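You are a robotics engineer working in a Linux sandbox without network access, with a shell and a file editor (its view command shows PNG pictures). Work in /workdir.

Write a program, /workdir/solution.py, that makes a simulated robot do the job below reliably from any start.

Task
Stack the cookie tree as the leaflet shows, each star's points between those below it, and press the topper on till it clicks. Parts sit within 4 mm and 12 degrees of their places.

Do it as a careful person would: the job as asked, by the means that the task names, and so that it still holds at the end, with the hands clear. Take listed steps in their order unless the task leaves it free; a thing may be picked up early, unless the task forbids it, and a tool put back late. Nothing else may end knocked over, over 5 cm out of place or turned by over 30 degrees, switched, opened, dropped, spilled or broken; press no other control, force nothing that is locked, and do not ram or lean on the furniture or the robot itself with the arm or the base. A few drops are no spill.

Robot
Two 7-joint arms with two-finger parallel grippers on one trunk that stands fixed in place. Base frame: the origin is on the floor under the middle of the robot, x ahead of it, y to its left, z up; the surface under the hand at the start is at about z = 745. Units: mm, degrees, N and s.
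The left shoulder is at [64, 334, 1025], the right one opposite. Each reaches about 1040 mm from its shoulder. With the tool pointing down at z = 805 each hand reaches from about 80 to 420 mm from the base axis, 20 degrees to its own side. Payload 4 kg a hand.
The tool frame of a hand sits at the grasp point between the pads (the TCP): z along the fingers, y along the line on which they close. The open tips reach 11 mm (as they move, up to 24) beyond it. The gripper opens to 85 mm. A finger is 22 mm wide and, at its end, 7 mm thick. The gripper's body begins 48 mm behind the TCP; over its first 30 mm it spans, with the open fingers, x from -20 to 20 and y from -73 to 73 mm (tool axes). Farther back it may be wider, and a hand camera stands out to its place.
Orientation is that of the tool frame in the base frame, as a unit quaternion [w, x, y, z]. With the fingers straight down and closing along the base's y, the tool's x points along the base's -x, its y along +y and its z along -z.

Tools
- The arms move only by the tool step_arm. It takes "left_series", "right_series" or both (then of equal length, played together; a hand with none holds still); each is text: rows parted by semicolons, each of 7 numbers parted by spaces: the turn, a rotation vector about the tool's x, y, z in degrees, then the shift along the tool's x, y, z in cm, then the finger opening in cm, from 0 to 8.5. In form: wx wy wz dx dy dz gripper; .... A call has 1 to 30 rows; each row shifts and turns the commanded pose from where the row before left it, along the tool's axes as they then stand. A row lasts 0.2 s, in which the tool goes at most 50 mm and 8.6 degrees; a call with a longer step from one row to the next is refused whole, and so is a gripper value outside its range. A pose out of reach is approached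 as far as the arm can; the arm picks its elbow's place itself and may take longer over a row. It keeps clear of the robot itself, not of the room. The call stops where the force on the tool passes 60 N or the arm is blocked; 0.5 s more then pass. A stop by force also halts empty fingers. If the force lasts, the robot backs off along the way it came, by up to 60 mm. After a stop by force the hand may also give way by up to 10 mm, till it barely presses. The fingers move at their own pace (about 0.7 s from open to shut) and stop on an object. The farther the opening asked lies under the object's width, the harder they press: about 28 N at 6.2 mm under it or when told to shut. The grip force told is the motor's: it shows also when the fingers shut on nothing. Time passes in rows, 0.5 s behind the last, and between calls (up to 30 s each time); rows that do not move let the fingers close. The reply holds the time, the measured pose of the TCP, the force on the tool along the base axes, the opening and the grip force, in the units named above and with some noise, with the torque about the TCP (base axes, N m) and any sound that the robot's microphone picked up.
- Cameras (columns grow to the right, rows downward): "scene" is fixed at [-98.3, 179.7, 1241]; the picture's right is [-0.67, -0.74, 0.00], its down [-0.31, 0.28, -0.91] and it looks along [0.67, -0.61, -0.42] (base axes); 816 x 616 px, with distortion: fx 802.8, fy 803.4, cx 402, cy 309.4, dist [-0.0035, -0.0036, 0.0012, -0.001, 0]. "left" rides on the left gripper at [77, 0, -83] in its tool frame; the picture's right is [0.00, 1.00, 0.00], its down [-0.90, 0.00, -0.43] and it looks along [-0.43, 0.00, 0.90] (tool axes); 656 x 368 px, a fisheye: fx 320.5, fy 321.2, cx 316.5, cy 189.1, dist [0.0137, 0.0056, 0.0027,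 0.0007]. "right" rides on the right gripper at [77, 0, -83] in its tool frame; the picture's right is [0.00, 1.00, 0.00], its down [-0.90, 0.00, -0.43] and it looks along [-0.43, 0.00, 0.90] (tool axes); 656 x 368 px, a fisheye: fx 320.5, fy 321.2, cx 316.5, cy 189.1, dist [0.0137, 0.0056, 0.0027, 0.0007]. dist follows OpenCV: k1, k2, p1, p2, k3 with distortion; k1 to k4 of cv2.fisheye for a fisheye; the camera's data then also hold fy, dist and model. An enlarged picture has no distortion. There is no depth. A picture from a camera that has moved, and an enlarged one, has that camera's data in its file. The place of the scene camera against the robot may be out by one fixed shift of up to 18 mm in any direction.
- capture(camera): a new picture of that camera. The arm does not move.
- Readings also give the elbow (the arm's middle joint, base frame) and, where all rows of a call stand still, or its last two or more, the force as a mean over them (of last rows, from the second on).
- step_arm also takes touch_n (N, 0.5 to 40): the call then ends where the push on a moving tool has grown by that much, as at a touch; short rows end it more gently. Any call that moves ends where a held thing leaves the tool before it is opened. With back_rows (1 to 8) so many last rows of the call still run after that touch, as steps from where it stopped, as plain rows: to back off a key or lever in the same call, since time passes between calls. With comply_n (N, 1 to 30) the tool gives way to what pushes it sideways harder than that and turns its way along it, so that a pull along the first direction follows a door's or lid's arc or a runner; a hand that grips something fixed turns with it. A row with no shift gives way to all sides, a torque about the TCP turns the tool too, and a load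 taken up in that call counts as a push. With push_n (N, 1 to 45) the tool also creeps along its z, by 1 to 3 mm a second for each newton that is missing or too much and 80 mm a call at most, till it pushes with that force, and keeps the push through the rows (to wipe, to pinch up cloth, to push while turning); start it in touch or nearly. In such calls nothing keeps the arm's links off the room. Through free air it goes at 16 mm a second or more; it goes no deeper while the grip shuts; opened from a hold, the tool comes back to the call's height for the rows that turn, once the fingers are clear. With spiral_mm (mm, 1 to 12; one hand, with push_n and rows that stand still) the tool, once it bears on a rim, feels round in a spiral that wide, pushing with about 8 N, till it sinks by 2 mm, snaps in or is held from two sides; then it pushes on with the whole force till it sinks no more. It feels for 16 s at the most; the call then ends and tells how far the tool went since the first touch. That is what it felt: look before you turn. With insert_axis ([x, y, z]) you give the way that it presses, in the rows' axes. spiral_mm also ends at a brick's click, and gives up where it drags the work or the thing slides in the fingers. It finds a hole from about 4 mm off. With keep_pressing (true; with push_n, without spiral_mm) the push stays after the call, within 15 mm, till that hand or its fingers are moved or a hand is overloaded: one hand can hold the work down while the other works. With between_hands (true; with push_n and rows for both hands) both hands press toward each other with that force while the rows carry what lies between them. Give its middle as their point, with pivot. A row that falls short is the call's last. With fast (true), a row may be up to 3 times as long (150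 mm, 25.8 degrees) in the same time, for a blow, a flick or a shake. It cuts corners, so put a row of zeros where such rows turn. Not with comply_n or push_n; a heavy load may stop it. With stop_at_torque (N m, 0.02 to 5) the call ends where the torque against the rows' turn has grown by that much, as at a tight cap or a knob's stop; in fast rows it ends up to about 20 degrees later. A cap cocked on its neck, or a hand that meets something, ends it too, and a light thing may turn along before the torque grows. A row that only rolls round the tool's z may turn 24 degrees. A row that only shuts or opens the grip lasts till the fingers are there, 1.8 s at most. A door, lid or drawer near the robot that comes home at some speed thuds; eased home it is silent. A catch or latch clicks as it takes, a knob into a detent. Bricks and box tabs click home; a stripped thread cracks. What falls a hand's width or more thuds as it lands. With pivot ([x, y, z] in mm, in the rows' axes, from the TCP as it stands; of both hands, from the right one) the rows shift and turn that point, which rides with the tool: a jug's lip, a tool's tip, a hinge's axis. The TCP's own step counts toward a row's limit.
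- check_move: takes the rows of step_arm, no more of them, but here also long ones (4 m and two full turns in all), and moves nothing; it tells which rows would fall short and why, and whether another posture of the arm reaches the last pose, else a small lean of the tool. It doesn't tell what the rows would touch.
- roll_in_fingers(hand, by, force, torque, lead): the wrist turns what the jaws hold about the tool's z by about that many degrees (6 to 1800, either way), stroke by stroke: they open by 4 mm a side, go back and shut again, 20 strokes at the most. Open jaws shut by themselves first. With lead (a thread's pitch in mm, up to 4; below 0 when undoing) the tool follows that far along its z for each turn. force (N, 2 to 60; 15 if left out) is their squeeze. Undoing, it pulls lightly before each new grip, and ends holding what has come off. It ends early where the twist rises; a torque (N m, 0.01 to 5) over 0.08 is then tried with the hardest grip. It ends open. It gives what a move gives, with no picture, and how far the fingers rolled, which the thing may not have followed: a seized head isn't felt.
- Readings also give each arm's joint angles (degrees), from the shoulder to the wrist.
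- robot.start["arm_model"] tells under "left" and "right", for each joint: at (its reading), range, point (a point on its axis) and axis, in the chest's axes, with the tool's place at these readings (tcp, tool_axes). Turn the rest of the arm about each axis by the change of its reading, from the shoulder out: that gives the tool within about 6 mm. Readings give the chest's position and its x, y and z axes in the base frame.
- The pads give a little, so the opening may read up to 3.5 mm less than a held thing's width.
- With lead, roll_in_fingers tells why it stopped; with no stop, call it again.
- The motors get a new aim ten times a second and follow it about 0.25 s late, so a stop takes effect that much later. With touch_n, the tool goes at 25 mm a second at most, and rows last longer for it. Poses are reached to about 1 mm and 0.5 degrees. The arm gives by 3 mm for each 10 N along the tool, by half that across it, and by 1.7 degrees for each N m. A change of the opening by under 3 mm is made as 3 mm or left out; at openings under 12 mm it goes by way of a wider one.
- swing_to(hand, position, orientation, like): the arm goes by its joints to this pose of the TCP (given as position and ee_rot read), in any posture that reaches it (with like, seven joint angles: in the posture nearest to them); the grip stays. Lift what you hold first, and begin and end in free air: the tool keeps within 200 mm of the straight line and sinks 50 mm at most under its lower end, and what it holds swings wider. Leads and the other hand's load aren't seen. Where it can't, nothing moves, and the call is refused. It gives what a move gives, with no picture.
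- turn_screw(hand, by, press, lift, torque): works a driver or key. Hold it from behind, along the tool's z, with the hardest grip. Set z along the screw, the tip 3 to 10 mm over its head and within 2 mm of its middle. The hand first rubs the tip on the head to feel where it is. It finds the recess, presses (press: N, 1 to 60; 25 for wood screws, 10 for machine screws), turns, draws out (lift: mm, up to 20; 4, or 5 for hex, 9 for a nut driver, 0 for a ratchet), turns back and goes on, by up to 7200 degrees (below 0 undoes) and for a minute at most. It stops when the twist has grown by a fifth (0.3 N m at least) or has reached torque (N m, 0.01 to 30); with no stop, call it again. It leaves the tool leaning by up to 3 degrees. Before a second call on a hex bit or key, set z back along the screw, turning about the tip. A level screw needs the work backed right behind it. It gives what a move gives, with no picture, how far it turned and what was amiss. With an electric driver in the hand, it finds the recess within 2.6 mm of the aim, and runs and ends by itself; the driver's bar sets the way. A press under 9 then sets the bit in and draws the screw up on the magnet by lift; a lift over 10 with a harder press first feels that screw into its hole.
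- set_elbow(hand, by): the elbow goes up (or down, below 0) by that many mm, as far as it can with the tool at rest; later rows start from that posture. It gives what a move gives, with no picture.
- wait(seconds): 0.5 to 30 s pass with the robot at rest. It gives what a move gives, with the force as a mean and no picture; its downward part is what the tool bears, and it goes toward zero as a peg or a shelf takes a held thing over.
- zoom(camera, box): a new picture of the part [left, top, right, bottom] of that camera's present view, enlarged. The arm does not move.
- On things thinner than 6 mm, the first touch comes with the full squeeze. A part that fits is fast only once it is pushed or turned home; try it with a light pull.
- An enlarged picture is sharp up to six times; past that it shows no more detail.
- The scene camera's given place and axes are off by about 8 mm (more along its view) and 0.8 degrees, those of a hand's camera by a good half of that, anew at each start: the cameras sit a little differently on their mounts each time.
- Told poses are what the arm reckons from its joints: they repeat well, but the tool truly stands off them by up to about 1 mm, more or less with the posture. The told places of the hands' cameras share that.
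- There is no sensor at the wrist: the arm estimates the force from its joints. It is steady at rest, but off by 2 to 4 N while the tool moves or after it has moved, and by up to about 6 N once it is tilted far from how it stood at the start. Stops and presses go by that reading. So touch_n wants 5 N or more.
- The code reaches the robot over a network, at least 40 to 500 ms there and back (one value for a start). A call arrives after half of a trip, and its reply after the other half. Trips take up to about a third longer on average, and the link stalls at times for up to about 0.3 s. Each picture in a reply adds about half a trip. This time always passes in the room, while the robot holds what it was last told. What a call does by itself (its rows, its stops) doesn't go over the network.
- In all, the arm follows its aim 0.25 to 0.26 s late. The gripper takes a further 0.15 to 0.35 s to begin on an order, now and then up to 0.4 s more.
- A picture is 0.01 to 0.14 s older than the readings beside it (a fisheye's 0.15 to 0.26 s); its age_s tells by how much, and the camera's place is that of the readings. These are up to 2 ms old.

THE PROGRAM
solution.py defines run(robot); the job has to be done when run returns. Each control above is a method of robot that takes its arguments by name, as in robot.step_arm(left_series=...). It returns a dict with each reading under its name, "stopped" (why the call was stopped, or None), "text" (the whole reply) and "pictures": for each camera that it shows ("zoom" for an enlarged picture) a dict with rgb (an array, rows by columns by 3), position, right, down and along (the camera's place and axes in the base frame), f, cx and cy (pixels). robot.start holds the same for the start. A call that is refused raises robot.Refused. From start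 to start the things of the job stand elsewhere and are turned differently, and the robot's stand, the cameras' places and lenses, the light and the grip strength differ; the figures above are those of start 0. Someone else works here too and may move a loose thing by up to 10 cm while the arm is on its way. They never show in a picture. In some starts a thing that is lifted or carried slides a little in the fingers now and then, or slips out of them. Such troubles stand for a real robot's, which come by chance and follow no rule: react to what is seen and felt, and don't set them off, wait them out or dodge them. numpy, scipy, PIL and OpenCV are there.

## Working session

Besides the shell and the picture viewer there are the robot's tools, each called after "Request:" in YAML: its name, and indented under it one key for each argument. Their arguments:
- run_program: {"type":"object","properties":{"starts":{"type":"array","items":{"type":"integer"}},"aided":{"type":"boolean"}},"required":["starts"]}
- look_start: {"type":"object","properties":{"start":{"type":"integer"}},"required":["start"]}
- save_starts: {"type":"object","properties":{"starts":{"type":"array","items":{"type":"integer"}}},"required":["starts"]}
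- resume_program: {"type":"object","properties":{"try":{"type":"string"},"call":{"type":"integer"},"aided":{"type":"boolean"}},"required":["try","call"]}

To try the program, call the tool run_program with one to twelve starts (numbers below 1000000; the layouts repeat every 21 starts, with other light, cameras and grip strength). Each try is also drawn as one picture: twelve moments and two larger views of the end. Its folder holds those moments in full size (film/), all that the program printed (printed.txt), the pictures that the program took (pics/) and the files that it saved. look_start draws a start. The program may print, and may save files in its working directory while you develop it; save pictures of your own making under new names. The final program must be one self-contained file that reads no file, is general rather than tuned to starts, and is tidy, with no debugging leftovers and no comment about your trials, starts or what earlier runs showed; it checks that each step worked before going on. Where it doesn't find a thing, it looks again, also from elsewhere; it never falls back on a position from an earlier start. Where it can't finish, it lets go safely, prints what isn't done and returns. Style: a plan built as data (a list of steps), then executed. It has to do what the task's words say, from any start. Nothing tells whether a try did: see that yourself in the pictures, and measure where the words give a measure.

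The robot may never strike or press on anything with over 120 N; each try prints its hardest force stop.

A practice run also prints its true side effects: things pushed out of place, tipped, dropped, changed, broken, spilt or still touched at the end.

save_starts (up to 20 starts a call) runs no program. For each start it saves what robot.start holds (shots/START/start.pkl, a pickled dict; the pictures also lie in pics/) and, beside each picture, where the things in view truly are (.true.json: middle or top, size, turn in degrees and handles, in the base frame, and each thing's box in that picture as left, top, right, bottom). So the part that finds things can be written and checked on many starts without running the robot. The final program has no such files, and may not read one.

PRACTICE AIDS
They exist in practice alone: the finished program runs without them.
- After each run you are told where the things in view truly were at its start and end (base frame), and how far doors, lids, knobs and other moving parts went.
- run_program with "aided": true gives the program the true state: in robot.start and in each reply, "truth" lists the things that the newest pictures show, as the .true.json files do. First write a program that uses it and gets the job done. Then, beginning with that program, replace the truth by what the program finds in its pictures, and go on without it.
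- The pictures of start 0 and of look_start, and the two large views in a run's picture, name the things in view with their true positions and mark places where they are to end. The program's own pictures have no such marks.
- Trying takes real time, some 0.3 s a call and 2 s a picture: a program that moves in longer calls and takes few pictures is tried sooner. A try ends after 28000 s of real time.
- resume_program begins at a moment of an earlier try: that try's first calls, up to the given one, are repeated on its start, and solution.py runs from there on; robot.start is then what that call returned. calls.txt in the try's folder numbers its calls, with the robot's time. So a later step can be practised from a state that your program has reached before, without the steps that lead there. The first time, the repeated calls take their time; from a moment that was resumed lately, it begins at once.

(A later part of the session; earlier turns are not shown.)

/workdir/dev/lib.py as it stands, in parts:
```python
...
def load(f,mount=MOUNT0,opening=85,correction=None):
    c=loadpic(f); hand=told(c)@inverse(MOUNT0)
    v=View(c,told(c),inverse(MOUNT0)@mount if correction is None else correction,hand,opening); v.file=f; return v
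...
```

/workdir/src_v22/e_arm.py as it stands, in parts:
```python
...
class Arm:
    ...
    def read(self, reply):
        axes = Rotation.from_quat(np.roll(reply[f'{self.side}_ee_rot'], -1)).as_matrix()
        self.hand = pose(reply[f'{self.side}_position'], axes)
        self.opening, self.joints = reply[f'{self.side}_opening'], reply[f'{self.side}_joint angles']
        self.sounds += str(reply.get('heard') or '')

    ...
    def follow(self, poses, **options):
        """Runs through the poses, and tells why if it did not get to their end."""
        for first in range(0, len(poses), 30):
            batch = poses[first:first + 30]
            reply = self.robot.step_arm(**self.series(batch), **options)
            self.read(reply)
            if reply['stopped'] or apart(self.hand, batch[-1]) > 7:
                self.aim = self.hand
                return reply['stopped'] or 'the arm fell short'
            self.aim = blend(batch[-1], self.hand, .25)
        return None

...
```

```bash
cd /workdir && sed -n 399,635p runs/031_start152/log.txt | sed 's/step_arm//; s/ q \[[^]]*\]//' | cut -c1-190
```

```text
[ 534.2 c359] ===== put on part 9, the small star (real 1069)
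[ 534.2 c359] grasps small star 22 ('[ 656.  -135.3  761.1] y10.9 l0.0', 'hand', '[ 632.9 -155.3  787.7] y40.9 l160.0', 'grip', 0, 'cost', 1.1)
[ 537.4 c361]    .  11  [652.9, -177.3, 960.2] F [1.1, -1.2, 0.6] op 50.0 0.0  
[ 541.9 c362]    .  6 {'touch_n': 8} [652.4, -178.5, 867.3] F [0.0, -0.2, 1.5] op 50.0 0.1  
[ 541.9 c363] follow_up [144] 0.91 [ 656.  -135.   761.9] y10.9 l0.0 moved [-0.   0.2  0.9] | small sta [656.0, -135.0, 766.0] y-49.0 t0
[ 543.2 c364]    .  3  [633.3, -154.9, 868.2] F [0.3, -1.3, -0.4] op 50.0 0.0  
[ 546.9 c365]    .  9 {'touch_n': 6} [633.0, -155.8, 793.2] F [0.3, -0.4, 0.2] op 50.0 0.1  
[ 546.9 c366] follow_up [144, 145] 0.90 [ 656.5 -135.6  761.6] y10.9 l0.0 moved [ 0.5 -0.5 -0.4] | small sta [656.0, -135.0, 766.0] y-49.0 t0
[ 548.5 c367]    .  4 {'touch_n': 6} [633.8, -156.0, 787.7] F [-0.4, -0.7, 1.9] op 50.0 0.1  
[ 550.4 c368]    .  1  [633.7, -156.1, 788.2] F [-0.5, -0.7, 2.3] op 32.8 24.6  
[ 550.4 c369] gauge 146 0.90 [ 0.8  2.8 -1.5] [ 0.5 -0.4  0.2] vs plan [0.1 0.3 0. ]
[ 551.9 c370]    .  4  [633.4, -156.2, 808.1] F [1.4, -0.2, -1.3] op 32.8 24.5  
[ 551.9 c371] hold 147 [0.86] local [ 0.1  0.  -0. ] tip [  32.9  297.  -137.9] y11.9 l0.4 | small sta [656.0, -135.0, 786.0] y-47.0 t0
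[ 556.8 c373]    .  21  [577.3, -442.1, 1006.0] F [0.1, 0.4, -0.5] op 32.8 24.2  
[ 558.7 c375]    .  6  [637.9, -477.6, 1005.4] F [-0.4, -1.5, 0.5] op 32.8 24.3  
[ 558.7 c376]   locate Dowel [148, 149] [0.9, 0.9, 0.9, 0.9, 0.9] [ 623.6 -433.2  919.4] y-0.8 l0.0
[ 558.7 c376] dowel [ 623.6 -433.2  919.4] was [ 623.5 -432.9  919.4] hand [ 608.3 -459.4 1006.1] y59.6 l159.9 | marble co [623.0, -434.0, 832.0] y-91.0 t0
[ 558.7 c377] hold 150 [0.83] local [ 0.1  0.  -0. ] tip [ 29.6 -17.8  59.9] y30.3 l0.1 | small sta [653.0, -450.0, 984.0] y-29.0 t0
[ 560.7 c378]    .  4  [608.0, -459.1, 964.0] F [0.1, -1.3, 0.7] op 32.8 24.5  
[ 562.0 c379]    .  4  [608.8, -459.8, 955.6] F [1.0, -1.1, 0.7] op 32.8 24.3  
[ 562.0 c379]   home_in [ 0.4 -0.2 -0.3]
[ 562.0 c380] hold 151 [0.86] local [ 0.2  0.  -0.1] tip [ 0.5 -0.3  9.8] y30.3 l0.1 | small sta [624.0, -433.0, 934.0] y-29.0 t0
[ 563.3 c381]    .  3  [608.5, -459.1, 949.3] F [-1.7, -0.4, 0.4] op 32.8 24.9  
[ 563.3 c381]   home_in [0.1 0.5 0.4]
[ 565.1 c382]    .  6 {'touch_n': 6} [608.1, -460.5, 932.4] F [1.1, -0.4, 1.5] op 32.8 24.8  
[ 565.1 c383] hold 152 [0.84] local [ 0.3  0.  -0.1] tip [ -0.4  -0.9 -13.3] y30.8 l0.1 | small sta [623.0, -433.0, 911.0] y-28.0 t0
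[ 568.4 c384]    .  13 {'touch_n': 6} [608.2, -460.1, 885.7] F [1.5, -2.5, 1.7] op 32.3 23.7  
[ 568.4 c385] hold 153 [0.73] local [ 0.4 -0.  -0.1] tip [ -0.2  -0.6 -59.9] y30.7 l0.1 | small sta [623.0, -433.0, 864.0] y-29.0 t0
[ 569.8 c386]    .  1  [608.2, -459.3, 885.5] F [0.8, -0.1, 1.4] op 50.4 0.2  
[ 571.4 c387]    .  5  [604.0, -467.0, 921.2] F [-0.6, -0.4, 0.1] op 50.4 0.0  
[ 571.4 c388] SEATED small star 154 0.82 [ 0.6  1.3 -0.6] dyaw 0.4 | ring mint [623.0, -433.0, 852.0] y154.0 t0
[ 571.4 c388] ===== put on part 10, the mint (real 1172)
[ 571.4 c388] grasps mint 320 ('[ 753.4 -859.   752.6] y-15.3 l1.8', 'hand', '[ 746.1 -857.4  773.7] y-15.3 l143.5', 'grip', 4, 'cost', 3.7)
[ 576.7 c390]    .  16  [753.8, -828.5, 926.7] F [-1.2, -0.9, 0.0] op 40.3 0.1  
[ 580.4 c391]    .  5 {'touch_n': 8} [753.5, -828.6, 853.1] F [-1.5, 0.1, 0.9] op 40.3 0.0  
[ 580.4 c392] follow_up [155] 0.84 [ 754.9 -860.4  751.6] y-14.8 l0.0 moved [ 1.4 -1.4 -1. ] | ring mint [754.0, -861.0, 751.0] y-118.0 t0
[ 581.8 c393]    .  3  [746.8, -858.4, 851.5] F [-0.7, 1.0, 0.2] op 40.3 0.2  
[ 585.5 c394]    .  9 {'touch_n': 6} [746.4, -858.2, 777.9] F [-1.0, -0.4, 0.0] op 40.3 0.1  
[ 585.5 c395] follow_up [155, 156] 0.83 [ 755.1 -860.8  751.4] y-13.8 l0.0 moved [ 0.2 -0.4 -0.2] | ring mint [754.0, -861.0, 751.0] y-118.0 t0
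[ 587.1 c396]    .  4 {'touch_n': 6} [747.2, -858.9, 772.1] F [-1.3, -0.5, 0.8] op 40.3 0.0  
[ 588.8 c397]    .  1  [747.1, -858.9, 772.0] F [-1.3, -0.6, 0.5] op 24.4 43.3  
[ 588.8 c398] gauge 157 0.87 [0. 0. 0.] [-0.1 -0.3  0.1] vs plan [-0.  -0.4 -0.3]
[ 590.3 c399]    .  4  [747.0, -859.2, 791.0] F [-0.5, 1.0, 0.0] op 24.4 43.3  
[ 590.3 c400] hold 158 [0.85] local [ 0.2 -0.  -0. ] tip [ 131.2 -428.5 -148.5] y-14.7 l0.8 | ring mint [754.0, -861.0, 770.0] y-119.0 t1
[ 596.3 c402]    .  26  [634.1, -466.8, 1006.7] F [-0.5, -0.3, -0.5] op 24.4 43.5  
[ 598.1 c404]    .  6  [597.0, -406.7, 1005.2] F [0.5, -0.2, 1.0] op 24.4 43.7  
[ 598.1 c405]   locate Dowel [159, 160] [0.93, 0.93, 0.93, 0.93, 0.93] [ 623.6 -433.6  919.2] y0.3 l0.0
[ 598.1 c405] dowel [ 623.6 -433.6  919.2] was [ 623.7 -433.1  919.2] hand [ 616.5 -436.6 1005.8] y31.6 l141.9 | marble co [623.0, -434.0, 832.0] y-91.0 t0
[ 598.1 c406] hold 161 [0.88] local [-0.  0. -0.] tip [-19.   30.7  65.4] y31.1 l0.2 | ring mint [603.0, -403.0, 984.0] y-74.0 t0
[ 600.3 c407]    .  4  [616.4, -437.3, 963.3] F [-0.5, 0.2, 0.8] op 24.4 43.2  
[ 601.4 c408]    .  3  [616.4, -437.1, 955.8] F [-0.3, -1.2, 0.2] op 24.4 43.4  
[ 601.4 c408]   home_in [-0.1 -0.2  0.2]
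[ 601.4 c409] hold 162 [0.89] local [-0.  0. -0.] tip [-0.   0.  16.4] y30.7 l0.2 | ring mint [622.0, -434.0, 935.0] y-74.0 t0
[ 602.7 c410]    .  3  [616.8, -437.3, 948.9] F [0.8, -0.1, 0.2] op 24.4 44.0  
[ 602.7 c410]   home_in [-0.  -0.   0.1]
[ 604.4 c411]    .  6 {'touch_n': 6} [616.7, -436.5, 932.0] F [0.4, 0.7, 0.7] op 24.4 43.9  
[ 604.4 c412] hold 163 [0.88] local [ 0.2 -0.1 -0.1] tip [ 0.1  0.8 -7.6] y30.7 l0.2 | ring mint [623.0, -433.0, 911.0] y-74.0 t0
[ 607.3 c413]    .  11 {'touch_n': 6} [617.2, -437.3, 896.1] F [0.6, 0.8, 2.2] op 24.4 44.1  
[ 607.3 c414] hold 164 [0.79] local [ 0.1  0.  -0. ] tip [  1.1  -0.3 -43.2] y30.7 l0.2 | ring mint [623.0, -434.0, 875.0] y-74.0 t0
[ 608.6 c415]    .  1  [617.2, -437.2, 896.0] F [0.7, 1.1, 1.0] op 39.9 0.1  
[ 610.1 c416]    .  5  [603.8, -445.1, 928.3] F [0.1, -0.6, -0.5] op 39.9 0.1  
[ 610.1 c417] SEATED mint 165 0.86 [0.4 0.  0.7] dyaw -0.1 | ring mint [623.0, -434.0, 875.0] y-74.0 t0
[ 610.1 c417] ===== put on part 11, the tiny star (real 1269)
[ 610.1 c417] grasps tiny star 12 ('[ 673.2 -745.9  760.5] y-25.3 l0.0', 'hand', '[ 648.2 -748.   787.7] y4.7 l160.0', 'grip', 0, 'cost', 2.5)
[ 613.2 c419]    .  10  [647.0, -718.0, 961.5] F [0.6, 0.2, -1.4] op 44.1 0.0  
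[ 617.7 c420]    .  6 {'touch_n': 8} [646.5, -718.0, 867.5] F [-0.4, -1.5, 1.0] op 44.1 0.1  
[ 617.7 c421] follow_up [166] 0.95 [ 673.3 -746.1  761.4] y-25.2 l0.0 moved [ 0.  -0.2  0.9] | tiny star [673.0, -746.0, 766.0] y-25.0 t0
[ 619.0 c422]    .  3  [649.2, -747.9, 868.2] F [-0.4, 0.1, -0.2] op 44.1 0.0  
[ 622.7 c423]    .  9 {'touch_n': 6} [648.5, -748.0, 793.9] F [-0.2, 0.2, 1.2] op 44.1 0.0  
[ 622.7 c424] follow_up [166, 167] 0.95 [ 673.4 -746.7  761.6] y-25.2 l0.0 moved [ 0.1 -0.6  0.1] | tiny star [673.0, -746.0, 766.0] y-25.0 t0
[ 624.1 c425]    .  3 {'touch_n': 6} [648.7, -748.1, 788.1] F [0.0, -0.9, 0.2] op 44.1 0.1  
[ 626.2 c426]    .  1  [648.6, -748.1, 788.3] F [0.0, -0.9, 0.2] op 25.6 21.9  
[ 626.2 c427] gauge 168 0.92 [ 2.3  4.6 -0.8] [0.  0.4 0.1] vs plan [ 0.1 -0.3 -0.5]
[ 627.8 c428]    .  4  [649.1, -748.5, 808.5] F [-0.2, -0.1, -0.8] op 25.6 22.1  
[ 627.8 c429] hold 169 [0.85] local [ 0.2 -0.  -0.2] tip [  49.9 -313.  -137.3] y-25.6 l0.3 | tiny star [674.0, -746.0, 787.0] y-25.0 t0
[ 632.7 c431]    .  21  [620.7, -476.7, 1006.8] F [-0.6, -0.5, 0.1] op 25.6 21.8  
[ 634.7 c433]    .  6  [584.1, -416.8, 1007.0] F [0.9, 0.0, 0.7] op 25.6 21.8  
[ 634.7 c434]   locate Dowel [170, 171] [0.91, 0.91, 0.91, 0.91, 0.91] [ 623.7 -433.6  919.1] y-0.6 l0.0
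[ 634.7 c434] dowel [ 623.7 -433.6  919.1] was [ 623.7 -433.5  919.1] hand [ 602.4 -445.9 1006. ] y31.3 l160.4 | marble co [623.0, -434.0, 832.0] y-91.0 t0
[ 634.7 c435] hold 172 [0.75] local [ 0.2 -0.  -0.2] tip [-18.2  29.3  61.1] y1.1 l0.1 | tiny star [605.0, -404.0, 985.0] y1.0 t0
[ 636.8 c436]    .  4  [602.0, -446.7, 964.1] F [-0.6, -0.8, -0.1] op 25.6 21.7  
[ 638.2 c437]    .  4  [602.1, -445.9, 956.7] F [-0.2, -1.8, 0.7] op 25.6 21.9  
[ 638.2 c437]   home_in [-0.4  0.2  0.7]
[ 638.2 c438] hold 173 [0.83] local [ 0.2 -0.  -0.2] tip [-0.4 -0.  10.7] y1.1 l0.1 | tiny star [623.0, -433.0, 934.0] y1.0 t0
[ 639.5 c439]    .  3  [602.5, -446.2, 948.7] F [-0.7, -0.3, 1.2] op 25.6 21.4  
[ 639.5 c439]   home_in [ 0.1 -0.3 -0.3]
[ 641.0 c440]    .  5 {'touch_n': 6} [602.2, -446.1, 932.8] F [0.0, -1.4, 1.3] op 25.6 21.5  
[ 641.0 c441] hold 174 [0.82] local [ 0.1 -0.  -0.2] tip [  0.2  -0.2 -13. ] y1.1 l0.1 | tiny star [624.0, -433.0, 911.0] y1.0 t0
[ 643.3 c442]    .  8 {'touch_n': 6} [602.8, -446.1, 909.3] F [0.0, -0.6, 0.7] op 25.6 22.0  
[ 643.3 c443] hold 175 [0.73] local [ 0.1 -0.  -0. ] tip [  0.3  -0.4 -37. ] y1.1 l0.4 | tiny star [624.0, -434.0, 887.0] y1.0 t0
[ 644.6 c444]    .  1  [602.8, -446.2, 909.3] F [-0.1, -0.6, 0.6] op 43.3 0.1  
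[ 646.2 c445]    .  5  [594.8, -450.3, 944.2] F [0.9, -1.5, -0.1] op 43.3 0.0  
[ 646.2 c446] SEATED tiny star 176 0.84 [ 1.5  0.5 -0.6] dyaw 0.3 | ring mint [623.0, -434.0, 875.0] y-74.0 t0
[ 646.2 c446] ===== put on part 12, the mint (real 1363)
[ 646.2 c446] grasps mint 156 ('[510.  -29.5 757.8] y89.3 l53.8', 'hand', '[511.7 -17.4 776.6] y89.3 l163.7', 'grip', 4, 'cost', 4.9)
[ 651.0 c448]    .  15  [481.6, -17.1, 963.5] F [1.4, -2.3, 0.4] op 40.3 0.1  
[ 655.9 c449]    .  7 {'touch_n': 8} [482.3, -17.6, 858.3] F [0.6, -1.0, 2.3] op 40.3 0.1  
[ 655.9 c450] follow_up [177] 0.96 [509.5 -29.5 758.2] y88.7 l54.1 moved [-0.5 -0.1  0.4] | ring mint [509.0, -29.0, 758.0] y-18.0 t53
[ 657.2 c451]    .  3  [511.8, -17.7, 856.6] F [-0.3, -0.4, 0.6] op 40.3 0.1  
[ 660.9 c452]    .  9 {'touch_n': 6} [511.5, -18.2, 782.2] F [-0.4, -1.8, 0.7] op 40.3 0.1  
[ 660.9 c453] follow_up [177, 178] 0.95 [509.6 -29.3 758.2] y88.6 l53.9 moved [ 0.1  0.2 -0. ] | ring mint [509.0, -29.0, 758.0] y-18.0 t53
[ 662.3 c454]    .  3 {'touch_n': 6} [511.6, -18.1, 776.9] F [0.5, -1.4, 0.6] op 40.3 0.0  
[ 664.1 c455]    .  1  [511.6, -18.0, 776.9] F [0.5, -1.2, 0.6] op 23.9 43.7  
[ 664.1 c456] gauge 179 0.93 [0. 0. 0.] [ 0.7 -0.3 -0. ] vs plan [-1.  -0.2  0.1]
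[ 665.6 c457]    .  4  [511.4, -17.6, 796.7] F [0.2, -0.6, -1.1] op 23.9 43.7  
[ 665.6 c458] hold 180 [0.87] local [-0.   0.1  0.1] tip [-113.5  403.9 -141.1] y88.7 l50.6 | ring mint [510.0, -30.0, 779.0] y-18.0 t50
[ 671.6 c460]    .  26  [590.0, -423.0, 1005.7] F [-1.0, -0.3, 0.6] op 23.5 43.3  
[ 673.5 c462]    .  6  [651.1, -457.1, 1005.4] F [-0.2, 1.0, 0.9] op 23.5 43.2  
[ 673.5 c463]   locate Dowel [181, 182] [0.95, 0.95, 0.95, 0.95, 0.95] [ 623.6 -432.9  920. ] y-0.5 l0.0
[ 673.5 c463] dowel [ 623.6 -432.9  920. ] was [ 623.7 -433.5  919.1] hand [ 619.8 -440.  1005.9] y60.8 l145.5 | marble co [623.0, -434.0, 832.0] y-91.0 t0
[ 673.5 c464] hold 183 [0.92] local [-0.  -0.   0.1] tip [ 31.2 -17.6  65.2] y61.3 l0.1 | ring mint [654.0, -451.0, 984.0] y-54.0 t0
[ 675.6 c465]    .  4  [620.3, -438.3, 964.5] F [1.2, 0.1, 1.3] op 23.5 43.2  
[ 676.9 c466]    .  4  [620.5, -438.3, 956.4] F [0.8, -0.7, 1.6] op 23.5 43.3  
[ 676.9 c466]   home_in [0.5 0.6 0.2]
[ 676.9 c467] hold 184 [0.95] local [0.1 0.  0. ] tip [ 0.6  1.  16.1] y61.3 l0.1 | ring mint [624.0, -433.0, 935.0] y-54.0 t0
[ 678.2 c468]    .  3  [619.9, -439.1, 949.3] F [0.5, -0.3, 0.6] op 23.5 43.6  
[ 678.2 c468]   home_in [-0.1 -0.2  0.1]
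[ 680.0 c469]    .  6 {'touch_n': 6} [619.7, -438.7, 932.6] F [-0.4, 0.8, 1.6] op 23.5 42.8  
[ 680.0 c470] hold 185 [0.94] local [ 0. -0.  0.] tip [ 0.1  0.3 -7.6] y61.3 l0.1 | ring mint [623.0, -433.0, 912.0] y-54.0 t0
[ 681.6 c471]    .  5 {'touch_n': 6} [619.9, -438.7, 919.2] F [0.2, 0.0, 1.5] op 23.5 43.5  
[ 681.6 c472] hold 186 [0.83] local [-0.1  0.   0.1] tip [  0.    0.4 -21.1] y61.3 l0.1 | ring mint [623.0, -433.0, 898.0] y-54.0 t0
[ 683.1 c473]    .  1  [619.9, -438.8, 919.4] F [0.6, 0.0, 1.3] op 40.7 0.0  
[ 684.6 c474]    .  5  [613.1, -451.9, 951.9] F [0.1, 0.7, -1.2] op 40.7 0.2  
[ 684.6 c475] SEATED mint 187 0.85 [-0.3  0.2  0.3] dyaw -0.4 | ring mint [623.0, -433.0, 898.0] y-55.0 t0
[ 684.6 c475] ===== true up the stars and press the topper on (real 1456)
[ 687.0 c476]    .  8  [580.6, -444.0, 962.7] F [0.6, -0.8, 0.7] op 40.7 0.0  
[ 688.6 c478]    .  5  [640.9, -478.3, 961.4] F [-0.5, -0.6, 0.7] op 40.7 0.1  
[ 688.6 c479] TREE [188, 189] [(17.7, 0.7), (26.7, 1.3), (0.0, 1.8), (-0.0, 1.2), (-0.1, 0.6), (0.0, 1.0)] [-131.0, -32.0, 151.0, -59.0, -29.0, 1.0]
[ 688.6 c479] TURN giant star -17.7
[ 694.5 c481]    .  8  [612.1, -491.1, 958.7] F [1.0, -0.1, -0.7] op 80.8 0.1  
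[ 702.1 c482]    .  10 {'touch_n': 8} [611.4, -490.9, 786.9] F [0.4, -0.5, 2.2] op 80.8 0.1  
[ 704.0 c483]    .  1  [611.3, -490.9, 788.6] F [0.2, -0.5, 4.2] op 62.4 21.2  
[ 707.8 c484]    .  16 {'touch_n': 12} [594.9, -486.4, 788.7] F [0.8, -3.1, 4.6] op 62.4 21.6  
[ 709.3 c485]    .  1  [594.8, -486.4, 788.6] F [0.0, -1.4, 0.6] op 80.4 0.1  
[ 710.9 c486]    .  5  [590.6, -492.7, 822.8] F [0.3, 0.5, -1.4] op 80.0 0.0  
[ 713.2 c487]    .  9  [582.9, -439.2, 958.6] F [-0.1, -0.8, 0.6] op 80.0 0.0  
[ 714.2 c488]    .  2 {'touch_n': 8} [582.2, -440.4, 952.3] F [1.2, 0.0, 1.4] op 80.4 0.0  
[ 715.9 c490]    .  5  [643.5, -475.5, 952.5] F [-0.9, 0.0, -0.2] op 80.4 0.0  
[ 715.9 c491] TREE [190, 191] [(0.2, 2.3), (9.6, 2.2), (-16.9, 2.2), (-16.9, 1.6), (-17.0, 1.2), (-16.9, 1.7)] [-149.0, -49.0, 134.0, -76.0, -46.0, -15.0]
[ 715.9 c491] TURN large star -9.6
[ 720.8 c493]    .  8  [579.1, -472.4, 959.6] F [0.2, -0.2, -0.2] op 73.3 0.0  
[ 727.5 c494]    .  9 {'touch_n': 8} [579.4, -472.5, 809.4] F [0.3, 0.4, 0.5] op 73.3 0.0  
[ 728.9 c495]    .  1  [579.3, -472.6, 809.7] F [0.1, 0.1, 0.9] op 54.0 19.4  
[ 732.6 c496]    .  16 {'touch_n': 12} [573.8, -464.6, 809.7] F [0.1, -1.4, 0.3] op 54.0 19.3  
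[ 733.8 c497]    .  1  [573.9, -464.6, 809.7] F [0.6, -1.4, 0.4] op 72.9 0.0  
[ 735.3 c498]    .  5  [566.0, -468.9, 845.6] F [-0.2, -0.1, -0.6] op 72.9 0.1  
[ 737.7 c499]    .  9  [582.0, -422.5, 955.9] F [1.5, -0.5, 0.3] op 72.9 0.1  
[ 739.4 c501]    .  5  [622.3, -479.9, 954.7] F [0.4, 0.3, 0.5] op 72.9 0.1  
[ 739.4 c502] TREE [192, 193] [(0.2, 2.1), (0.3, 1.8), (-25.0, 2.0), (-25.0, 1.6), (-25.1, 1.6), (-25.0, 1.7)] [-149.0, -59.0, 126.0, -84.0, -54.0, -24.0]
[ 739.4 c502] TURN broad star 25.0
[ 744.6 c504]    .  7  [581.5, -464.8, 945.5] F [0.4, -0.5, -1.3] op 64.9 0.1  
[ 749.8 c505]    .  7 {'touch_n': 8} [580.9, -464.5, 833.8] F [0.8, -0.6, 1.0] op 64.9 0.1  
[ 751.7 c506]    .  1  [580.9, -464.6, 834.2] F [1.1, -1.0, 1.5] op 48.3 25.0  
[ 755.5 c507]    .  16 {'touch_n': 12} [597.1, -479.6, 834.5] F [0.0, -0.9, 0.3] op 48.3 23.8  
[ 756.6 c508]    .  1  [597.1, -479.6, 834.5] F [0.1, -0.8, 0.1] op 64.9 0.0  
[ 758.1 c509]    .  5  [593.1, -487.9, 869.6] F [-0.1, -1.1, -0.3] op 64.9 0.0  
[ 760.1 c510]    .  7  [581.2, -441.8, 957.6] F [0.8, -0.6, -0.1] op 64.9 0.1  
[ 761.8 c512]    .  5  [641.5, -477.0, 957.1] F [-2.1, 0.0, -0.4] op 64.9 0.1  
[ 761.8 c513] TREE [194, 195] [(0.2, 2.1), (0.4, 1.9), (-0.3, 1.5), (-0.1, 1.5), (-0.3, 1.0), (-0.5, 0.9)] [-149.0, -59.0, 150.0, -59.0, -29.0, 1.0]
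[ 761.8 c513] grasps topper 9 ('[ 519.1 -797.2  754.9] y89.5 l0.0', 'hand', '[ 519.1 -797.2  802.9] y89.5 l180.0', 'grip', 0, 'cost', 3.0)
[ 767.4 c515]    .  12  [488.4, -797.2, 961.7] F [0.2, -0.4, 0.8] op 24.8 0.2  
[ 771.4 c516]    .  5 {'touch_n': 8} [489.3, -796.3, 882.4] F [0.6, -0.9, -0.4] op 24.8 0.1  
[ 771.4 c517] follow_up [196] 0.92 [ 518.6 -795.8  754. ] y89.9 l0.0 moved [-0.4  1.4 -0.9] | gold suga [518.0, -796.0, 781.0] y-90.0 t0
[ 772.7 c518]    .  3  [518.4, -795.0, 881.5] F [-0.9, -0.3, 1.3] op 24.8 0.0  
[ 776.4 c519]    .  9 {'touch_n': 6} [519.1, -795.4, 808.1] F [0.5, -0.1, 2.4] op 24.8 0.1  
[ 776.4 c520] follow_up [196, 197] 0.89 [ 518.9 -795.5  754.2] y89.9 l0.0 moved [0.3 0.2 0.2] | gold suga [518.0, -796.0, 781.0] y-90.0 t0
[ 777.8 c521]    .  3 {'touch_n': 6} [519.6, -795.0, 802.5] F [1.2, -0.2, -0.3] op 24.8 0.0  
[ 779.1 c522]    .  1  [519.4, -795.1, 802.1] F [0.5, -0.2, -0.5] op 10.1 34.6  
[ 779.1 c523] gauge 198 0.92 [0. 0. 0.] [0.9 0.1 0.1] vs plan [ 0.1 -0.2 -0.3]
[ 780.6 c524]    .  4  [519.1, -796.0, 822.7] F [0.6, -1.3, 0.4] op 10.1 34.0  
[ 780.6 c525] hold 199 [0.92] local [-0.   0.   0.1] tip [-104.3 -364.  -144.3] y-269.6 l0.3 | gold suga [519.0, -797.0, 802.0] y-90.0 t0
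[ 782.0 c527]    .  3  [518.5, -795.6, 866.9] F [0.2, -1.4, -1.0] op 10.1 33.9  
[ 783.4 c528]    .  4  [518.9, -795.4, 953.2] F [0.5, -2.0, 0.9] op 25.2 0.0  
[ 783.4 c528] TROUBLE INJECTED DROP topper at [ 519.1 -795.5  888. ] pic 199 last fit (0.92, '[ 519.5 -796.5  775.3] y-269.5 l0.3')
[ 784.7 c529]    .  1  [519.0, -795.4, 953.5] F [0.3, -1.8, 1.4] op 40.3 0.1  
[ 786.3 c530]    .  5  [519.2, -795.5, 990.5] F [1.5, -0.2, 0.8] op 40.3 0.1  
[ 787.0 c531]    .  1  [519.2, -795.5, 990.6] F [1.5, -0.2, 0.7] op 40.3 0.0  
[ 788.4 c532]    .  1  [519.2, -795.5, 990.6] F [1.4, -0.3, 0.9] op 85.3 0.1  
[ 791.5 c533]    .  13  [591.6, -432.1, 1001.7] F [1.2, -1.0, 0.6] op 85.3 0.0  
[ 793.2 c535]    .  5  [661.1, -438.3, 1000.9] F [0.2, -0.4, 0.1] op 85.3 0.0  
[ 793.2 c536]   locate Shape [200, 201] [0.33, 0.15, 0.18, 0.26] [ 623.6 -436.8  898. ] y-3.3 l3.4
[ 793.2 c536]   locate Shape [200, 201] [0.38, 0.23, 0.09, 0.34, 0.15, 0.06, 0.27, 0.18, 0.07, 0.12, 0.33, 0.32, 0.28, 0.37, 0.19, 0.09, 0.2, 0.09] [ 624.6 -411.   887.2] y-221.5 l99.0
[ 793.2 c536] inspect [ 623.9 -432.4  904.3] None None
[ 819.0 c537]    .  14  [354.7, -431.0, 1019.4] F [-0.1, -0.1, 0.6] op 85.3 0.0  
[ 822.1 c539]    .  12  [353.6, -771.0, 1019.5] F [0.2, -0.9, 0.5] op 85.3 0.0  
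[ 824.5 c541]    .  9  [564.5, -741.1, 1040.0] F [0.1, 0.3, -0.6] op 85.3 0.0  
[ 827.3 c543]    .  11  [593.7, -430.5, 1040.2] F [1.0, -1.8, -0.1] op 85.3 0.0  
[ 830.5 c545]    .  12  [574.1, -91.5, 1040.1] F [-0.5, 0.0, -0.2] op 85.3 0.1  
[ 833.0 c547]    .  9  [364.2, -101.5, 1020.4] F [1.2, -1.2, 0.8] op 85.3 0.0  
[ 835.0 c549]    .  7  [313.7, -241.2, 1020.2] F [1.1, 0.9, 0.2] op 85.3 0.1  
[ 838.6 c551]    .  14  [314.1, -681.5, 1019.8] F [0.4, -0.3, 0.2] op 85.3 0.0  
[ 838.6 c552] stand 0.36 [ 623.2 -436.8  919. ] y0.0 l0.0
[ 838.6 c552] leaflet 0.62 [ 773.5 -456.8  747.2] y0.3 l28.9
[ 838.6 c552] boards [(0.63, '[ 612.8 -682.4  749.8] y89.9 l0.0'), (0.52, '[ 584.7 -186.7  750. ] y78.9 l0.0')]
[ 843.7 c553]    .  8  [465.5, -761.9, 958.4] F [-0.3, -0.3, 1.6] op 85.3 0.0  
[ 844.8 c554]    .  2 {'touch_n': 8} [465.2, -761.6, 950.7] F [0.4, 1.0, 0.9] op 85.3 0.0  
[ 846.4 c556]    .  5  [465.2, -832.2, 951.3] F [0.2, -0.3, -0.4] op 85.3 0.0  
[ 846.4 c557]   locate Shape [210, 211] [0.16, 0.9, 0.9, 0.3] [ 520.3 -795.5  754. ] y-269.8 l0.4
[ 846.4 c557] inspect [ 515.5 -793.5  754.8] ('topper', '[ 520.2 -795.6  753.8] y-270.0 l0.0') | gold suga [519.0, -796.0, 781.0] y-90.0 t0
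[ 853.3 c558]    .  27  [653.8, -462.1, 958.9] F [0.8, -0.9, 0.8] op 85.3 0.0  
[ 854.3 c559]    .  2 {'touch_n': 8} [653.5, -462.1, 950.3] F [0.6, -0.3, 1.0] op 85.3 0.1  
[ 856.0 c561]    .  5  [646.5, -392.6, 951.4] F [-0.8, -0.7, 1.0] op 85.3 0.1  
[ 856.0 c562] TREE [212, 213] [(0.3, 2.4), (0.4, 2.0), (-0.3, 1.9), (-0.1, 1.9), (-0.3, 0.9), (-0.5, 0.9)] [-149.0, -59.0, 150.0, -59.0, -29.0, 1.0]
[ 856.0 c562] grasps topper 9 ('[ 520.2 -795.6  754.8] y-270.0 l0.0', 'hand', '[ 520.2 -795.6  802.8] y-270.0 l180.0', 'grip', 0, 'cost', 3.0)
[ 862.3 c564]    .  15  [490.6, -796.5, 962.1] F [1.4, 0.2, 1.0] op 25.6 0.2  
[ 866.3 c565]    .  5 {'touch_n': 8} [491.1, -796.5, 882.8] F [0.0, -0.9, 0.0] op 25.6 0.0  
[ 866.3 c566] follow_up [214] 0.91 [ 519.  -795.5  754.7] y89.9 l0.0 moved [-1.2  0.1 -0.1] | gold suga [519.0, -796.0, 781.0] y-90.0 t0
[ 867.6 c567]    .  3  [520.2, -795.9, 882.1] F [-0.5, -1.2, 0.2] op 25.6 0.2  
[ 871.3 c568]    .  9 {'touch_n': 6} [519.3, -796.1, 808.8] F [0.4, 0.2, 0.3] op 25.6 0.1  
[ 871.3 c569] follow_up [214, 215] 0.89 [ 518.9 -794.9  754.4] y-270.0 l0.0 moved [-0.1  0.6 -0.2] | gold suga [519.0, -796.0, 781.0] y-90.0 t0
[ 872.9 c570]    .  4 {'touch_n': 6} [519.8, -794.9, 802.7] F [0.7, 0.0, 0.5] op 25.6 0.0  
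[ 874.1 c571]    .  1  [519.8, -794.9, 802.7] F [0.4, -0.3, 0.6] op 10.1 37.0  
[ 874.1 c572] gauge 216 0.88 [0. 0. 0.] [ 1.5 -0.  -0. ] vs plan [-0.6 -0.5  0.4]
[ 875.6 c573]    .  4  [519.1, -795.1, 822.6] F [0.5, -0.7, -0.6] op 10.1 37.0  
[ 875.6 c574] hold 217 [0.88] local [-0. -0. -0.] tip [-104.2 -362.4 -145.3] y-269.2 l0.2 | gold suga [519.0, -796.0, 801.0] y-90.0 t1
[ 881.1 c576]    .  24  [640.4, -462.1, 1028.8] F [0.2, -1.7, 0.0] op 10.1 36.8  
[ 883.0 c578]    .  6  [605.1, -402.5, 1028.0] F [0.8, -0.8, 0.1] op 10.1 36.5  
[ 883.0 c579]   locate Dowel [218, 219] [0.84, 0.84, 0.84, 0.84, 0.66] [ 623.7 -433.7  918.2] y0.3 l0.0
[ 883.0 c579] dowel [ 623.7 -433.7  918.2] was [ 623.9 -432.4  919.5] hand [ 623.2 -432.2 1027.9] y30.1 l179.9 | marble co [623.0, -434.0, 832.0] y-91.0 t0
[ 883.0 c580] hold 220 [0.88] local [ 0.1  0.  -0. ] tip [-17.8  31.2  60.8] y30.6 l0.3 | gold suga [604.0, -403.0, 1006.0] y-150.0 t1
[ 884.9 c581]    .  4  [622.1, -433.9, 985.2] F [0.7, -0.1, -0.2] op 10.1 37.3  
[ 886.3 c582]    .  4  [623.2, -433.6, 976.7] F [0.5, -0.7, 2.4] op 10.1 36.9  
[ 886.3 c582]   home_in [ 0.5 -0.1 -0.2]
[ 886.3 c583] hold 221 [0.87] local [ 0.1  0.1 -0.3] tip [ 0.2 -0.1  9.7] y30.6 l0.3 | gold suga [622.0, -434.0, 955.0] y-150.0 t1
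[ 887.5 c584]    .  3  [622.7, -433.5, 970.2] F [-0.5, -0.6, 1.3] op 10.1 36.8  
[ 887.5 c584]   home_in [-0.3 -0.1  0.1]
[ 890.4 c585]    .  11 {'touch_n': 6} [623.5, -433.4, 955.3] F [1.4, 0.3, 2.4] op 10.1 36.9  STOP stopped in row 11 (right hand): the force on the tool changed by as much as was asked; the c
[ 890.4 c586] hold 222 [0.88] local [ 0.1  0.1 -0.1] tip [  0.3  -0.1 -11.5] y30.6 l0.1 | ring mint [624.0, -433.0, 898.0] y-55.0 t0
[ 892.3 c587]    .  6 {'push_n': 24} [623.7, -433.4, 953.8] F [-3.9, 1.5, 24.6] op 10.1 37.4 snap 
[ 894.1 c588]    .  6 {'push_n': 5} [623.9, -433.4, 953.8] F [1.6, 0.1, 4.2] op 10.1 36.6  
[ 895.4 c589]    .  1  [623.4, -433.8, 952.1] F [0.7, -0.3, 1.2] op 25.2 0.1  
[ 897.0 c590]    .  5  [623.0, -433.5, 989.3] F [0.1, -1.8, -0.8] op 25.2 0.1  
[ 897.0 c591] SEATED topper 223 0.92 [1.2 0.5 0.7] dyaw -0.8 | ring mint [624.0, -433.0, 898.0] y-55.0 t0
[ 897.0 c591] ===== clear the hands (real 1978)
[ 897.9 c592]    .  1  [623.1, -433.4, 989.1] F [0.0, -1.6, -0.9] op 25.2 0.0  
[ 899.6 c593]    .  1  [623.1, -433.4, 989.1] F [0.1, -1.6, -0.7] op 85.3 0.0  
[ 902.2 c594]    .  10  [369.8, -449.3, 1019.1] F [1.6, -0.7, 1.3] op 85.3 0.0  
```

View /workdir/runs/031_start152/film.png

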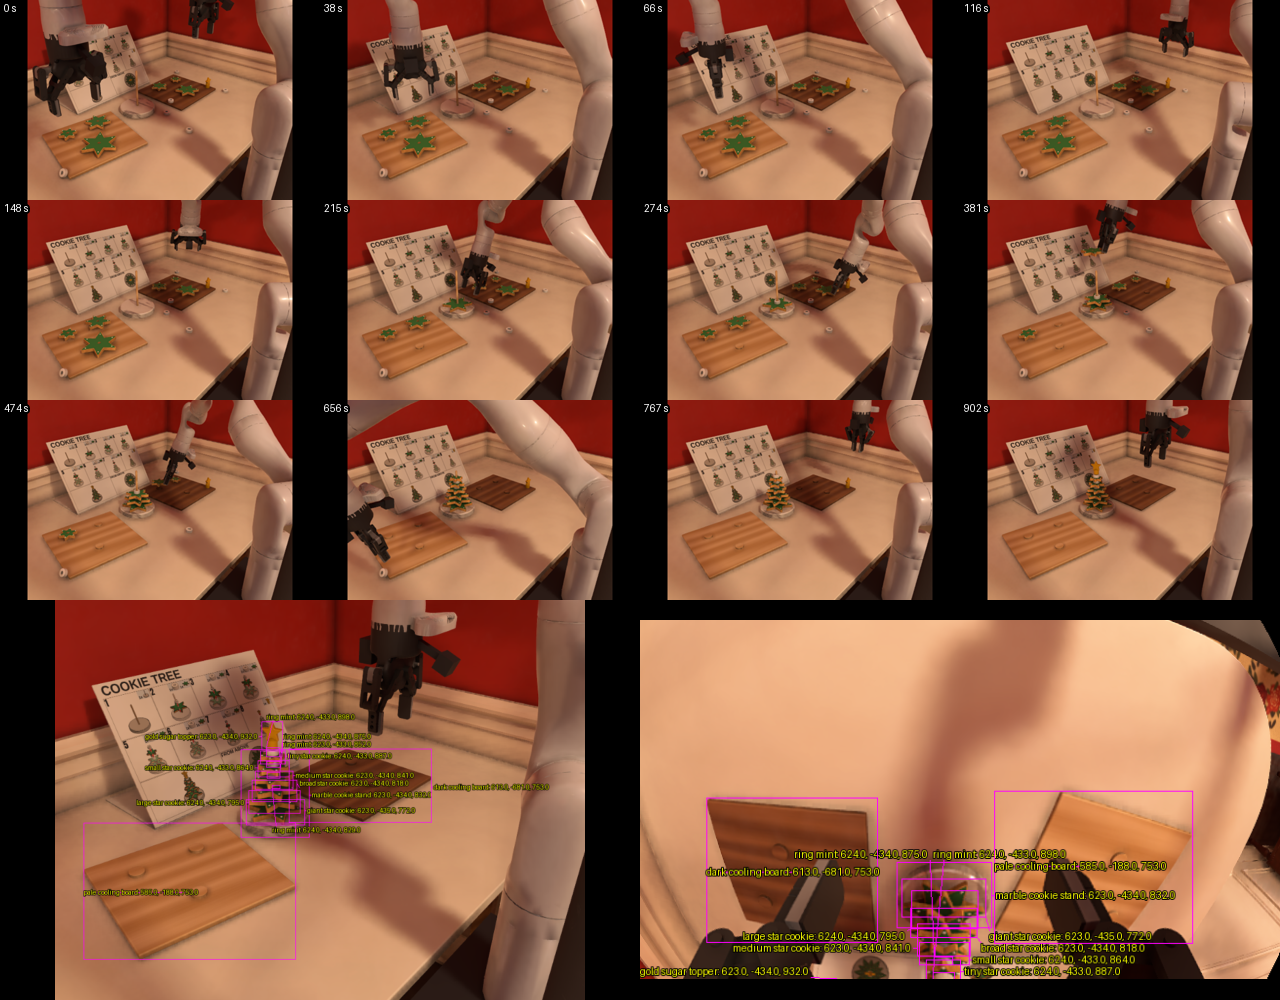

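```bash
cd /workdir && ls runs/031_start152 | grep -v '^o[0-9]\|^state' ; python3 - <<'E'
import pickle, numpy as np
V = pickle.load(open('runs/031_start152/views.pkl','rb'))
last={}
for i,h,c,op,T in V:
    for t in T or []:
        if 'star' in t['name']:
            k=t['name']; s=(tuple(t['size']),)
            if last.get(k)!=s: print(i,k,t['centre'],t['size'],t['yaw'],t['tilt'], {a:b for a,b in t.items() if a not in('name','centre','size','yaw','tilt','box')}); last[k]=s
E
grep -rl broken runs/*/*.txt | head; ls dev
```

```text
calls.txt
film
film.png
log.txt
pics
printed.txt
side.pkl
solution.py
views.pkl
1 giant star cookie [532.0, -173.0, 766.0] [125.0, 110.0, 11.0] -101.0 0 {'foot_top_z': [761.0, 772.0]}
1 large star cookie [558.0, -686.0, 766.0] [110.0, 97.0, 11.0] -77.0 0 {'foot_top_z': [761.0, 772.0]}
1 broad star cookie [641.0, -250.0, 766.0] [95.0, 84.0, 11.0] -75.0 0 {'foot_top_z': [761.0, 772.0]}
1 medium star cookie [680.0, -631.0, 766.0] [80.0, 71.0, 11.0] -51.0 0 {'foot_top_z': [761.0, 772.0]}
1 small star cookie [656.0, -135.0, 766.0] [65.0, 58.0, 11.0] -49.0 0 {'foot_top_z': [761.0, 772.0]}
1 tiny star cookie [673.0, -746.0, 766.0] [52.0, 47.0, 11.0] -25.0 0 {'foot_top_z': [761.0, 772.0]}
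base.py
cal.pkl
e1.py
e10.py
e2.py
e3.py
e4.py
e5.py
e6.py
e7.py
e8.py
e9.py
exp_drop.py
exp_settle.py
exp_slip.py
hooks.py
leaflets.pkl
lib.py
lib2.py
log.sh
meas.py
mon.sh
ov.py
sheet.py
sub.py
surveys.pkl
t1.py
t10.py
t11.py
t12.py
t13.py
t14.py
t15.py
t16.py
t17.py
t18.py
t19.py
t2.py
t20.py
t21.py
t22.py
t23.py
t24.py
t25.py
t26.py
t27.py
t28.py
t29.py
t3.py
t30.py
t31.py
t32.py
t33.py
t34.py
t35.py
t36.py
t37.py
t4.py
t40.py
t41.py
t42.py
t43.py
t44.py
t45.py
t46.py
t47.py
t48.py
t5.py
t50.py
t51.py
t52.py
t53.py
t54.py
t5b.py
t6.py
t60.py
t61.py
t62.py
t63.py
t64.py
t7.py
t70.py
t71.py
t72.py
t8.py
t9.py
x1.py
```

```bash
cd /workdir && python3 - <<'E'
import glob,re
rows=[]
for f in sorted(glob.glob('runs/02[5-9]*/log.txt')+glob.glob('runs/03*/log.txt')):
    L=open(f).read().split('\n'); kind=None; out={}
    for i,l in enumerate(L):
        m=re.search(r'\] grasps (\w+)',l)
        if m: kind=m.group(1)
        if '] gauge' in l and kind in('tiny','small'):
            m=re.search(r'op ([\d.]+) ([\d.]+)',L[i-1]); g=re.search(r'gauge \d+ [\d.]+ \[(.*?)\]',l).group(1).split()
            g=[float(x) for x in g]
            out.setdefault(kind,[]).append((float(m.group(1)),float(m.group(2)),round((g[0]**2+g[1]**2)**.5,1)))
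        if "'push_n': 24" in l or "'push_n': 32" in l:
            m=re.search(r'\} \[(.*?)\] F \[(.*?)\]',l); out.setdefault('press',[]).append((m.group(1).split()[-1],m.group(2),'snap' in l))
    print(f[5:18],out)
E
```

```text
025_start46/l {'small': [(34.0, 23.5, 1.0)], 'tiny': [(28.1, 23.4, 0.8)], 'press': [('951.8', '1.4, 0.8, 23.6', True)]}
025_start49/l {'small': [(34.1, 23.8, 1.4)], 'tiny': [(27.6, 23.4, 2.1)], 'press': [('952.7', '-6.4, 2.5, 24.6', True)]}
025_start50/l {'small': [(34.4, 15.4, 1.4)], 'tiny': [(28.0, 15.8, 1.1), (28.0, 15.2, 0.9)], 'press': [('953.6', '0.5, 3.3, 23.0', True)]}
025_start60/l {'small': [(32.7, 15.1, 3.1)], 'tiny': [(27.4, 24.9, 2.4), (27.4, 24.5, 2.1)]}
025_start61/l {'small': [(34.4, 19.0, 1.1)], 'tiny': [(28.0, 18.5, 1.2)], 'press': [('952.5', '-5.3, 1.7, 23.6', True)]}
025_start73/l {'small': [(34.6, 17.1, 0.9)], 'tiny': [(28.1, 17.1, 1.2)], 'press': [('953.6', '-5.4, 0.7, 23.5', True)]}
026_start100/ {'small': [(33.6, 20.4, 1.4), (33.6, 20.9, 1.3)], 'tiny': [(27.3, 19.8, 2.3), (27.3, 16.9, 0.0), (27.3, 16.8, 2.2)]}
026_start101/ {'small': [(32.9, 18.5, 2.8)], 'tiny': [(26.9, 20.7, 3.1), (27.6, 22.7, 1.8)]}
026_start103/ {}
026_start104/ {'small': [(32.8, 23.1, 2.7)], 'tiny': [(26.4, 30.5, 4.0)]}
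026_start105/ {'small': [(34.0, 22.5, 1.0)]}
026_start106/ {'small': [(34.4, 16.0, 0.9), (34.4, 16.0, 0.4)], 'tiny': [(28.1, 15.5, 1.0), (28.1, 16.3, 2.1)]}
026_start107/ {}
026_start108/ {}
027_start109/ {}
027_start110/ {}
027_start111/ {'press': [('953.6', '-2.8, -1.5, 23.0', True)]}
027_start112/ {'press': [('951.8', '-4.3, 2.9, 23.7', True)]}
027_start113/ {'small': [(33.2, 20.9, 2.1), (33.2, 17.5, 2.2)], 'tiny': [(27.9, 22.5, 1.6)], 'press': [('953.6', '-4.7, 4.4, 20.8', True)]}
027_start114/ {'small': [(33.5, 19.5, 2.1), (33.5, 19.7, 0.0), (33.2, 20.6, 2.1)], 'tiny': [(27.5, 20.8, 1.6), (27.5, 20.6, 1.3), (27.3, 20.1, 2.2)], 'press': [('953.7', '-4.4, 2.5, 23.3', True)]}
027_start115/ {}
027_start116/ {}
028_start110/ {}
028_start18/l {}
029_start126/ {'small': [(34.0, 21.0, 1.3)], 'tiny': [(27.2, 22.9, 2.4)], 'press': [('953.3', '-3.9, 1.0, 24.6', True)]}
029_start128/ {'small': [(33.6, 20.2, 1.7)], 'tiny': [(26.7, 20.3, 2.6)], 'press': [('953.0', '-6.8, 3.4, 24.6', True)]}
029_start129/ {'small': [(34.0, 21.3, 1.5)], 'tiny': [(27.6, 20.4, 1.9)], 'press': [('952.8', '-2.0, 3.5, 23.0', True)]}
029_start132/ {'small': [(34.4, 18.1, 0.6)], 'tiny': [(27.9, 18.2, 1.0)], 'press': [('951.8', '-4.9, 1.0, 22.6', True)]}
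029_start137/ {'small': [(33.6, 22.5, 2.0)], 'tiny': [(26.4, 21.1, 3.7)]}
029_start138/ {'small': [(33.2, 19.4, 2.4)], 'tiny': [(27.2, 25.1, 2.7)]}
029_start139/ {'small': [(34.3, 18.2, 1.0)], 'tiny': [(27.9, 17.6, 1.3)], 'press': [('953.5', '-5.5, 2.8, 23.6', True)]}
029_start140/ {'small': [(34.4, 15.0, 0.8)], 'tiny': [(28.0, 15.3, 0.8)], 'press': [('953.2', '-5.8, 1.5, 22.5', True)]}
029_start142/ {'small': [(33.6, 19.7, 1.7)], 'tiny': [(27.2, 20.0, 2.7)], 'press': [('952.6', '-3.0, 5.5, 23.6', True)]}
029_start146/ {'small': [(34.1, 25.9, 1.7)], 'tiny': [(27.3, 25.4, 2.5)], 'press': [('951.6', '-4.7, 1.6, 21.9', True)]}
030_start147/ {'small': [(34.0, 23.5, 1.7)], 'tiny': [(26.4, 19.3, 3.5)], 'press': [('952.6', '0.4, 0.9, 24.4', True)]}
030_start148/ {'small': [(34.4, 18.1, 1.4), (34.0, 17.9, 1.7)], 'tiny': [(27.6, 17.8, 1.8)], 'press': [('952.9', '-3.4, 2.3, 24.1', True)]}
030_start151/ {'small': [(33.3, 28.1, 2.3)], 'tiny': [(26.3, 23.0, 4.2)], 'press': [('952.0', '-6.1, 1.5, 24.0', True)]}
030_start155/ {'small': [(34.4, 15.7, 1.0)], 'tiny': [(28.1, 15.5, 1.3), (28.1, 16.0, 0.9)], 'press': [('952.4', '-5.3, 1.5, 22.6', True)]}
030_start158/ {'small': [(34.4, 12.8, 0.9), (34.4, 13.0, 0.7)], 'tiny': [(28.0, 13.0, 1.0)]}
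030_start159/ {'small': [(34.0, 21.3, 0.6)], 'tiny': [(27.6, 23.2, 1.3)], 'press': [('953.7', '-4.6, 2.8, 24.4', True)]}
030_start163/ {'small': [(34.0, 16.6, 1.3)], 'tiny': [(27.6, 17.0, 1.7)], 'press': [('952.2', '-0.9, 1.6, 24.3', True)]}
030_start179/ {'small': [(34.1, 23.0, 0.9)], 'tiny': [(27.3, 20.7, 2.7)], 'press': [('953.5', '-2.8, 3.2, 23.6', True)]}
030_start180/ {'small': [(33.9, 21.1, 0.9)], 'tiny': [(27.7, 23.1, 1.6)], 'press': [('953.3', '-5.6, 1.4, 23.5', True)]}
030_start184/ {'small': [(33.6, 20.3, 1.6)], 'tiny': [(26.4, 21.9, 3.4)], 'press': [('953.9', '-2.0, 5.3, 24.5', True)]}
031_start149/ {'small': [(34.6, 16.8, 0.7)], 'tiny': [(28.1, 17.2, 1.2)], 'press': [('953.8', '-6.3, 2.5, 23.7', True)]}
031_start150/ {'small': [(33.6, 22.3, 1.5)], 'tiny': [(27.2, 21.1, 2.2)], 'press': [('950.6', '-1.1, 2.0, 19.4', True)]}
031_start152/ {'small': [(32.8, 24.6, 2.9)], 'tiny': [(25.6, 21.9, 5.1)], 'press': [('953.8', '-3.9, 1.5, 24.6', True)]}
031_start153/ {'small': [(32.6, 20.7, 3.1)], 'tiny': [(26.5, 21.0, 3.6)], 'press': [('954.0', '-2.6, -1.4, 24.0', True)]}
031_start154/ {'small': [(33.5, 24.2, 1.7)], 'tiny': [(27.3, 24.5, 2.2)], 'press': [('953.2', '-3.6, 2.4, 22.4', True)]}
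031_start156/ {'small': [(33.2, 20.4, 2.5)], 'tiny': [(27.3, 24.1, 2.5), (27.6, 22.5, 1.1)], 'press': [('952.3', '-4.3, 1.2, 24.5', True)]}
031_start157/ {'small': [(33.6, 21.4, 1.7), (33.9, 22.7, 0.0), (33.6, 21.4, 1.3)], 'tiny': [(27.3, 21.4, 2.6)], 'press': [('952.7', '-2.8, 1.5, 24.9', True)]}
031_start160/ {'small': [(34.1, 24.0, 0.8)], 'tiny': [(27.2, 21.4, 2.0)], 'press': [('952.7', '-0.7, -0.4, 25.0', True)]}
031_start161/ {'small': [(34.1, 22.6, 1.2)], 'tiny': [(27.5, 22.9, 1.6)]}
031_start162/ {'small': [(34.3, 16.6, 1.1)], 'tiny': [(28.1, 17.3, 1.3), (28.1, 16.7, 0.0), (28.1, 18.8, 0.9)], 'press': [('953.3', '-2.6, 4.1, 23.2', True)]}
```

```bash
cd /workdir && sed -n '580,600p' runs/031_start152/calls.txt | cut -c1-200; nproc; uptime
```

```text
580 883.5 s zoom
581 884.9 s step_arm
582 886.3 s step_arm
583 886.3 s zoom
584 887.5 s step_arm
585 890.4 s step_arm
586 890.5 s zoom
587 892.3 s step_arm
588 894.1 s step_arm
589 895.4 s step_arm
590 897.0 s step_arm
591 897.0 s zoom
592 897.9 s step_arm
593 899.6 s step_arm
594 902.2 s step_arm
2
 04:11:19 up 17:41,  0 users,  load average: 0.06, 0.09, 0.38
```

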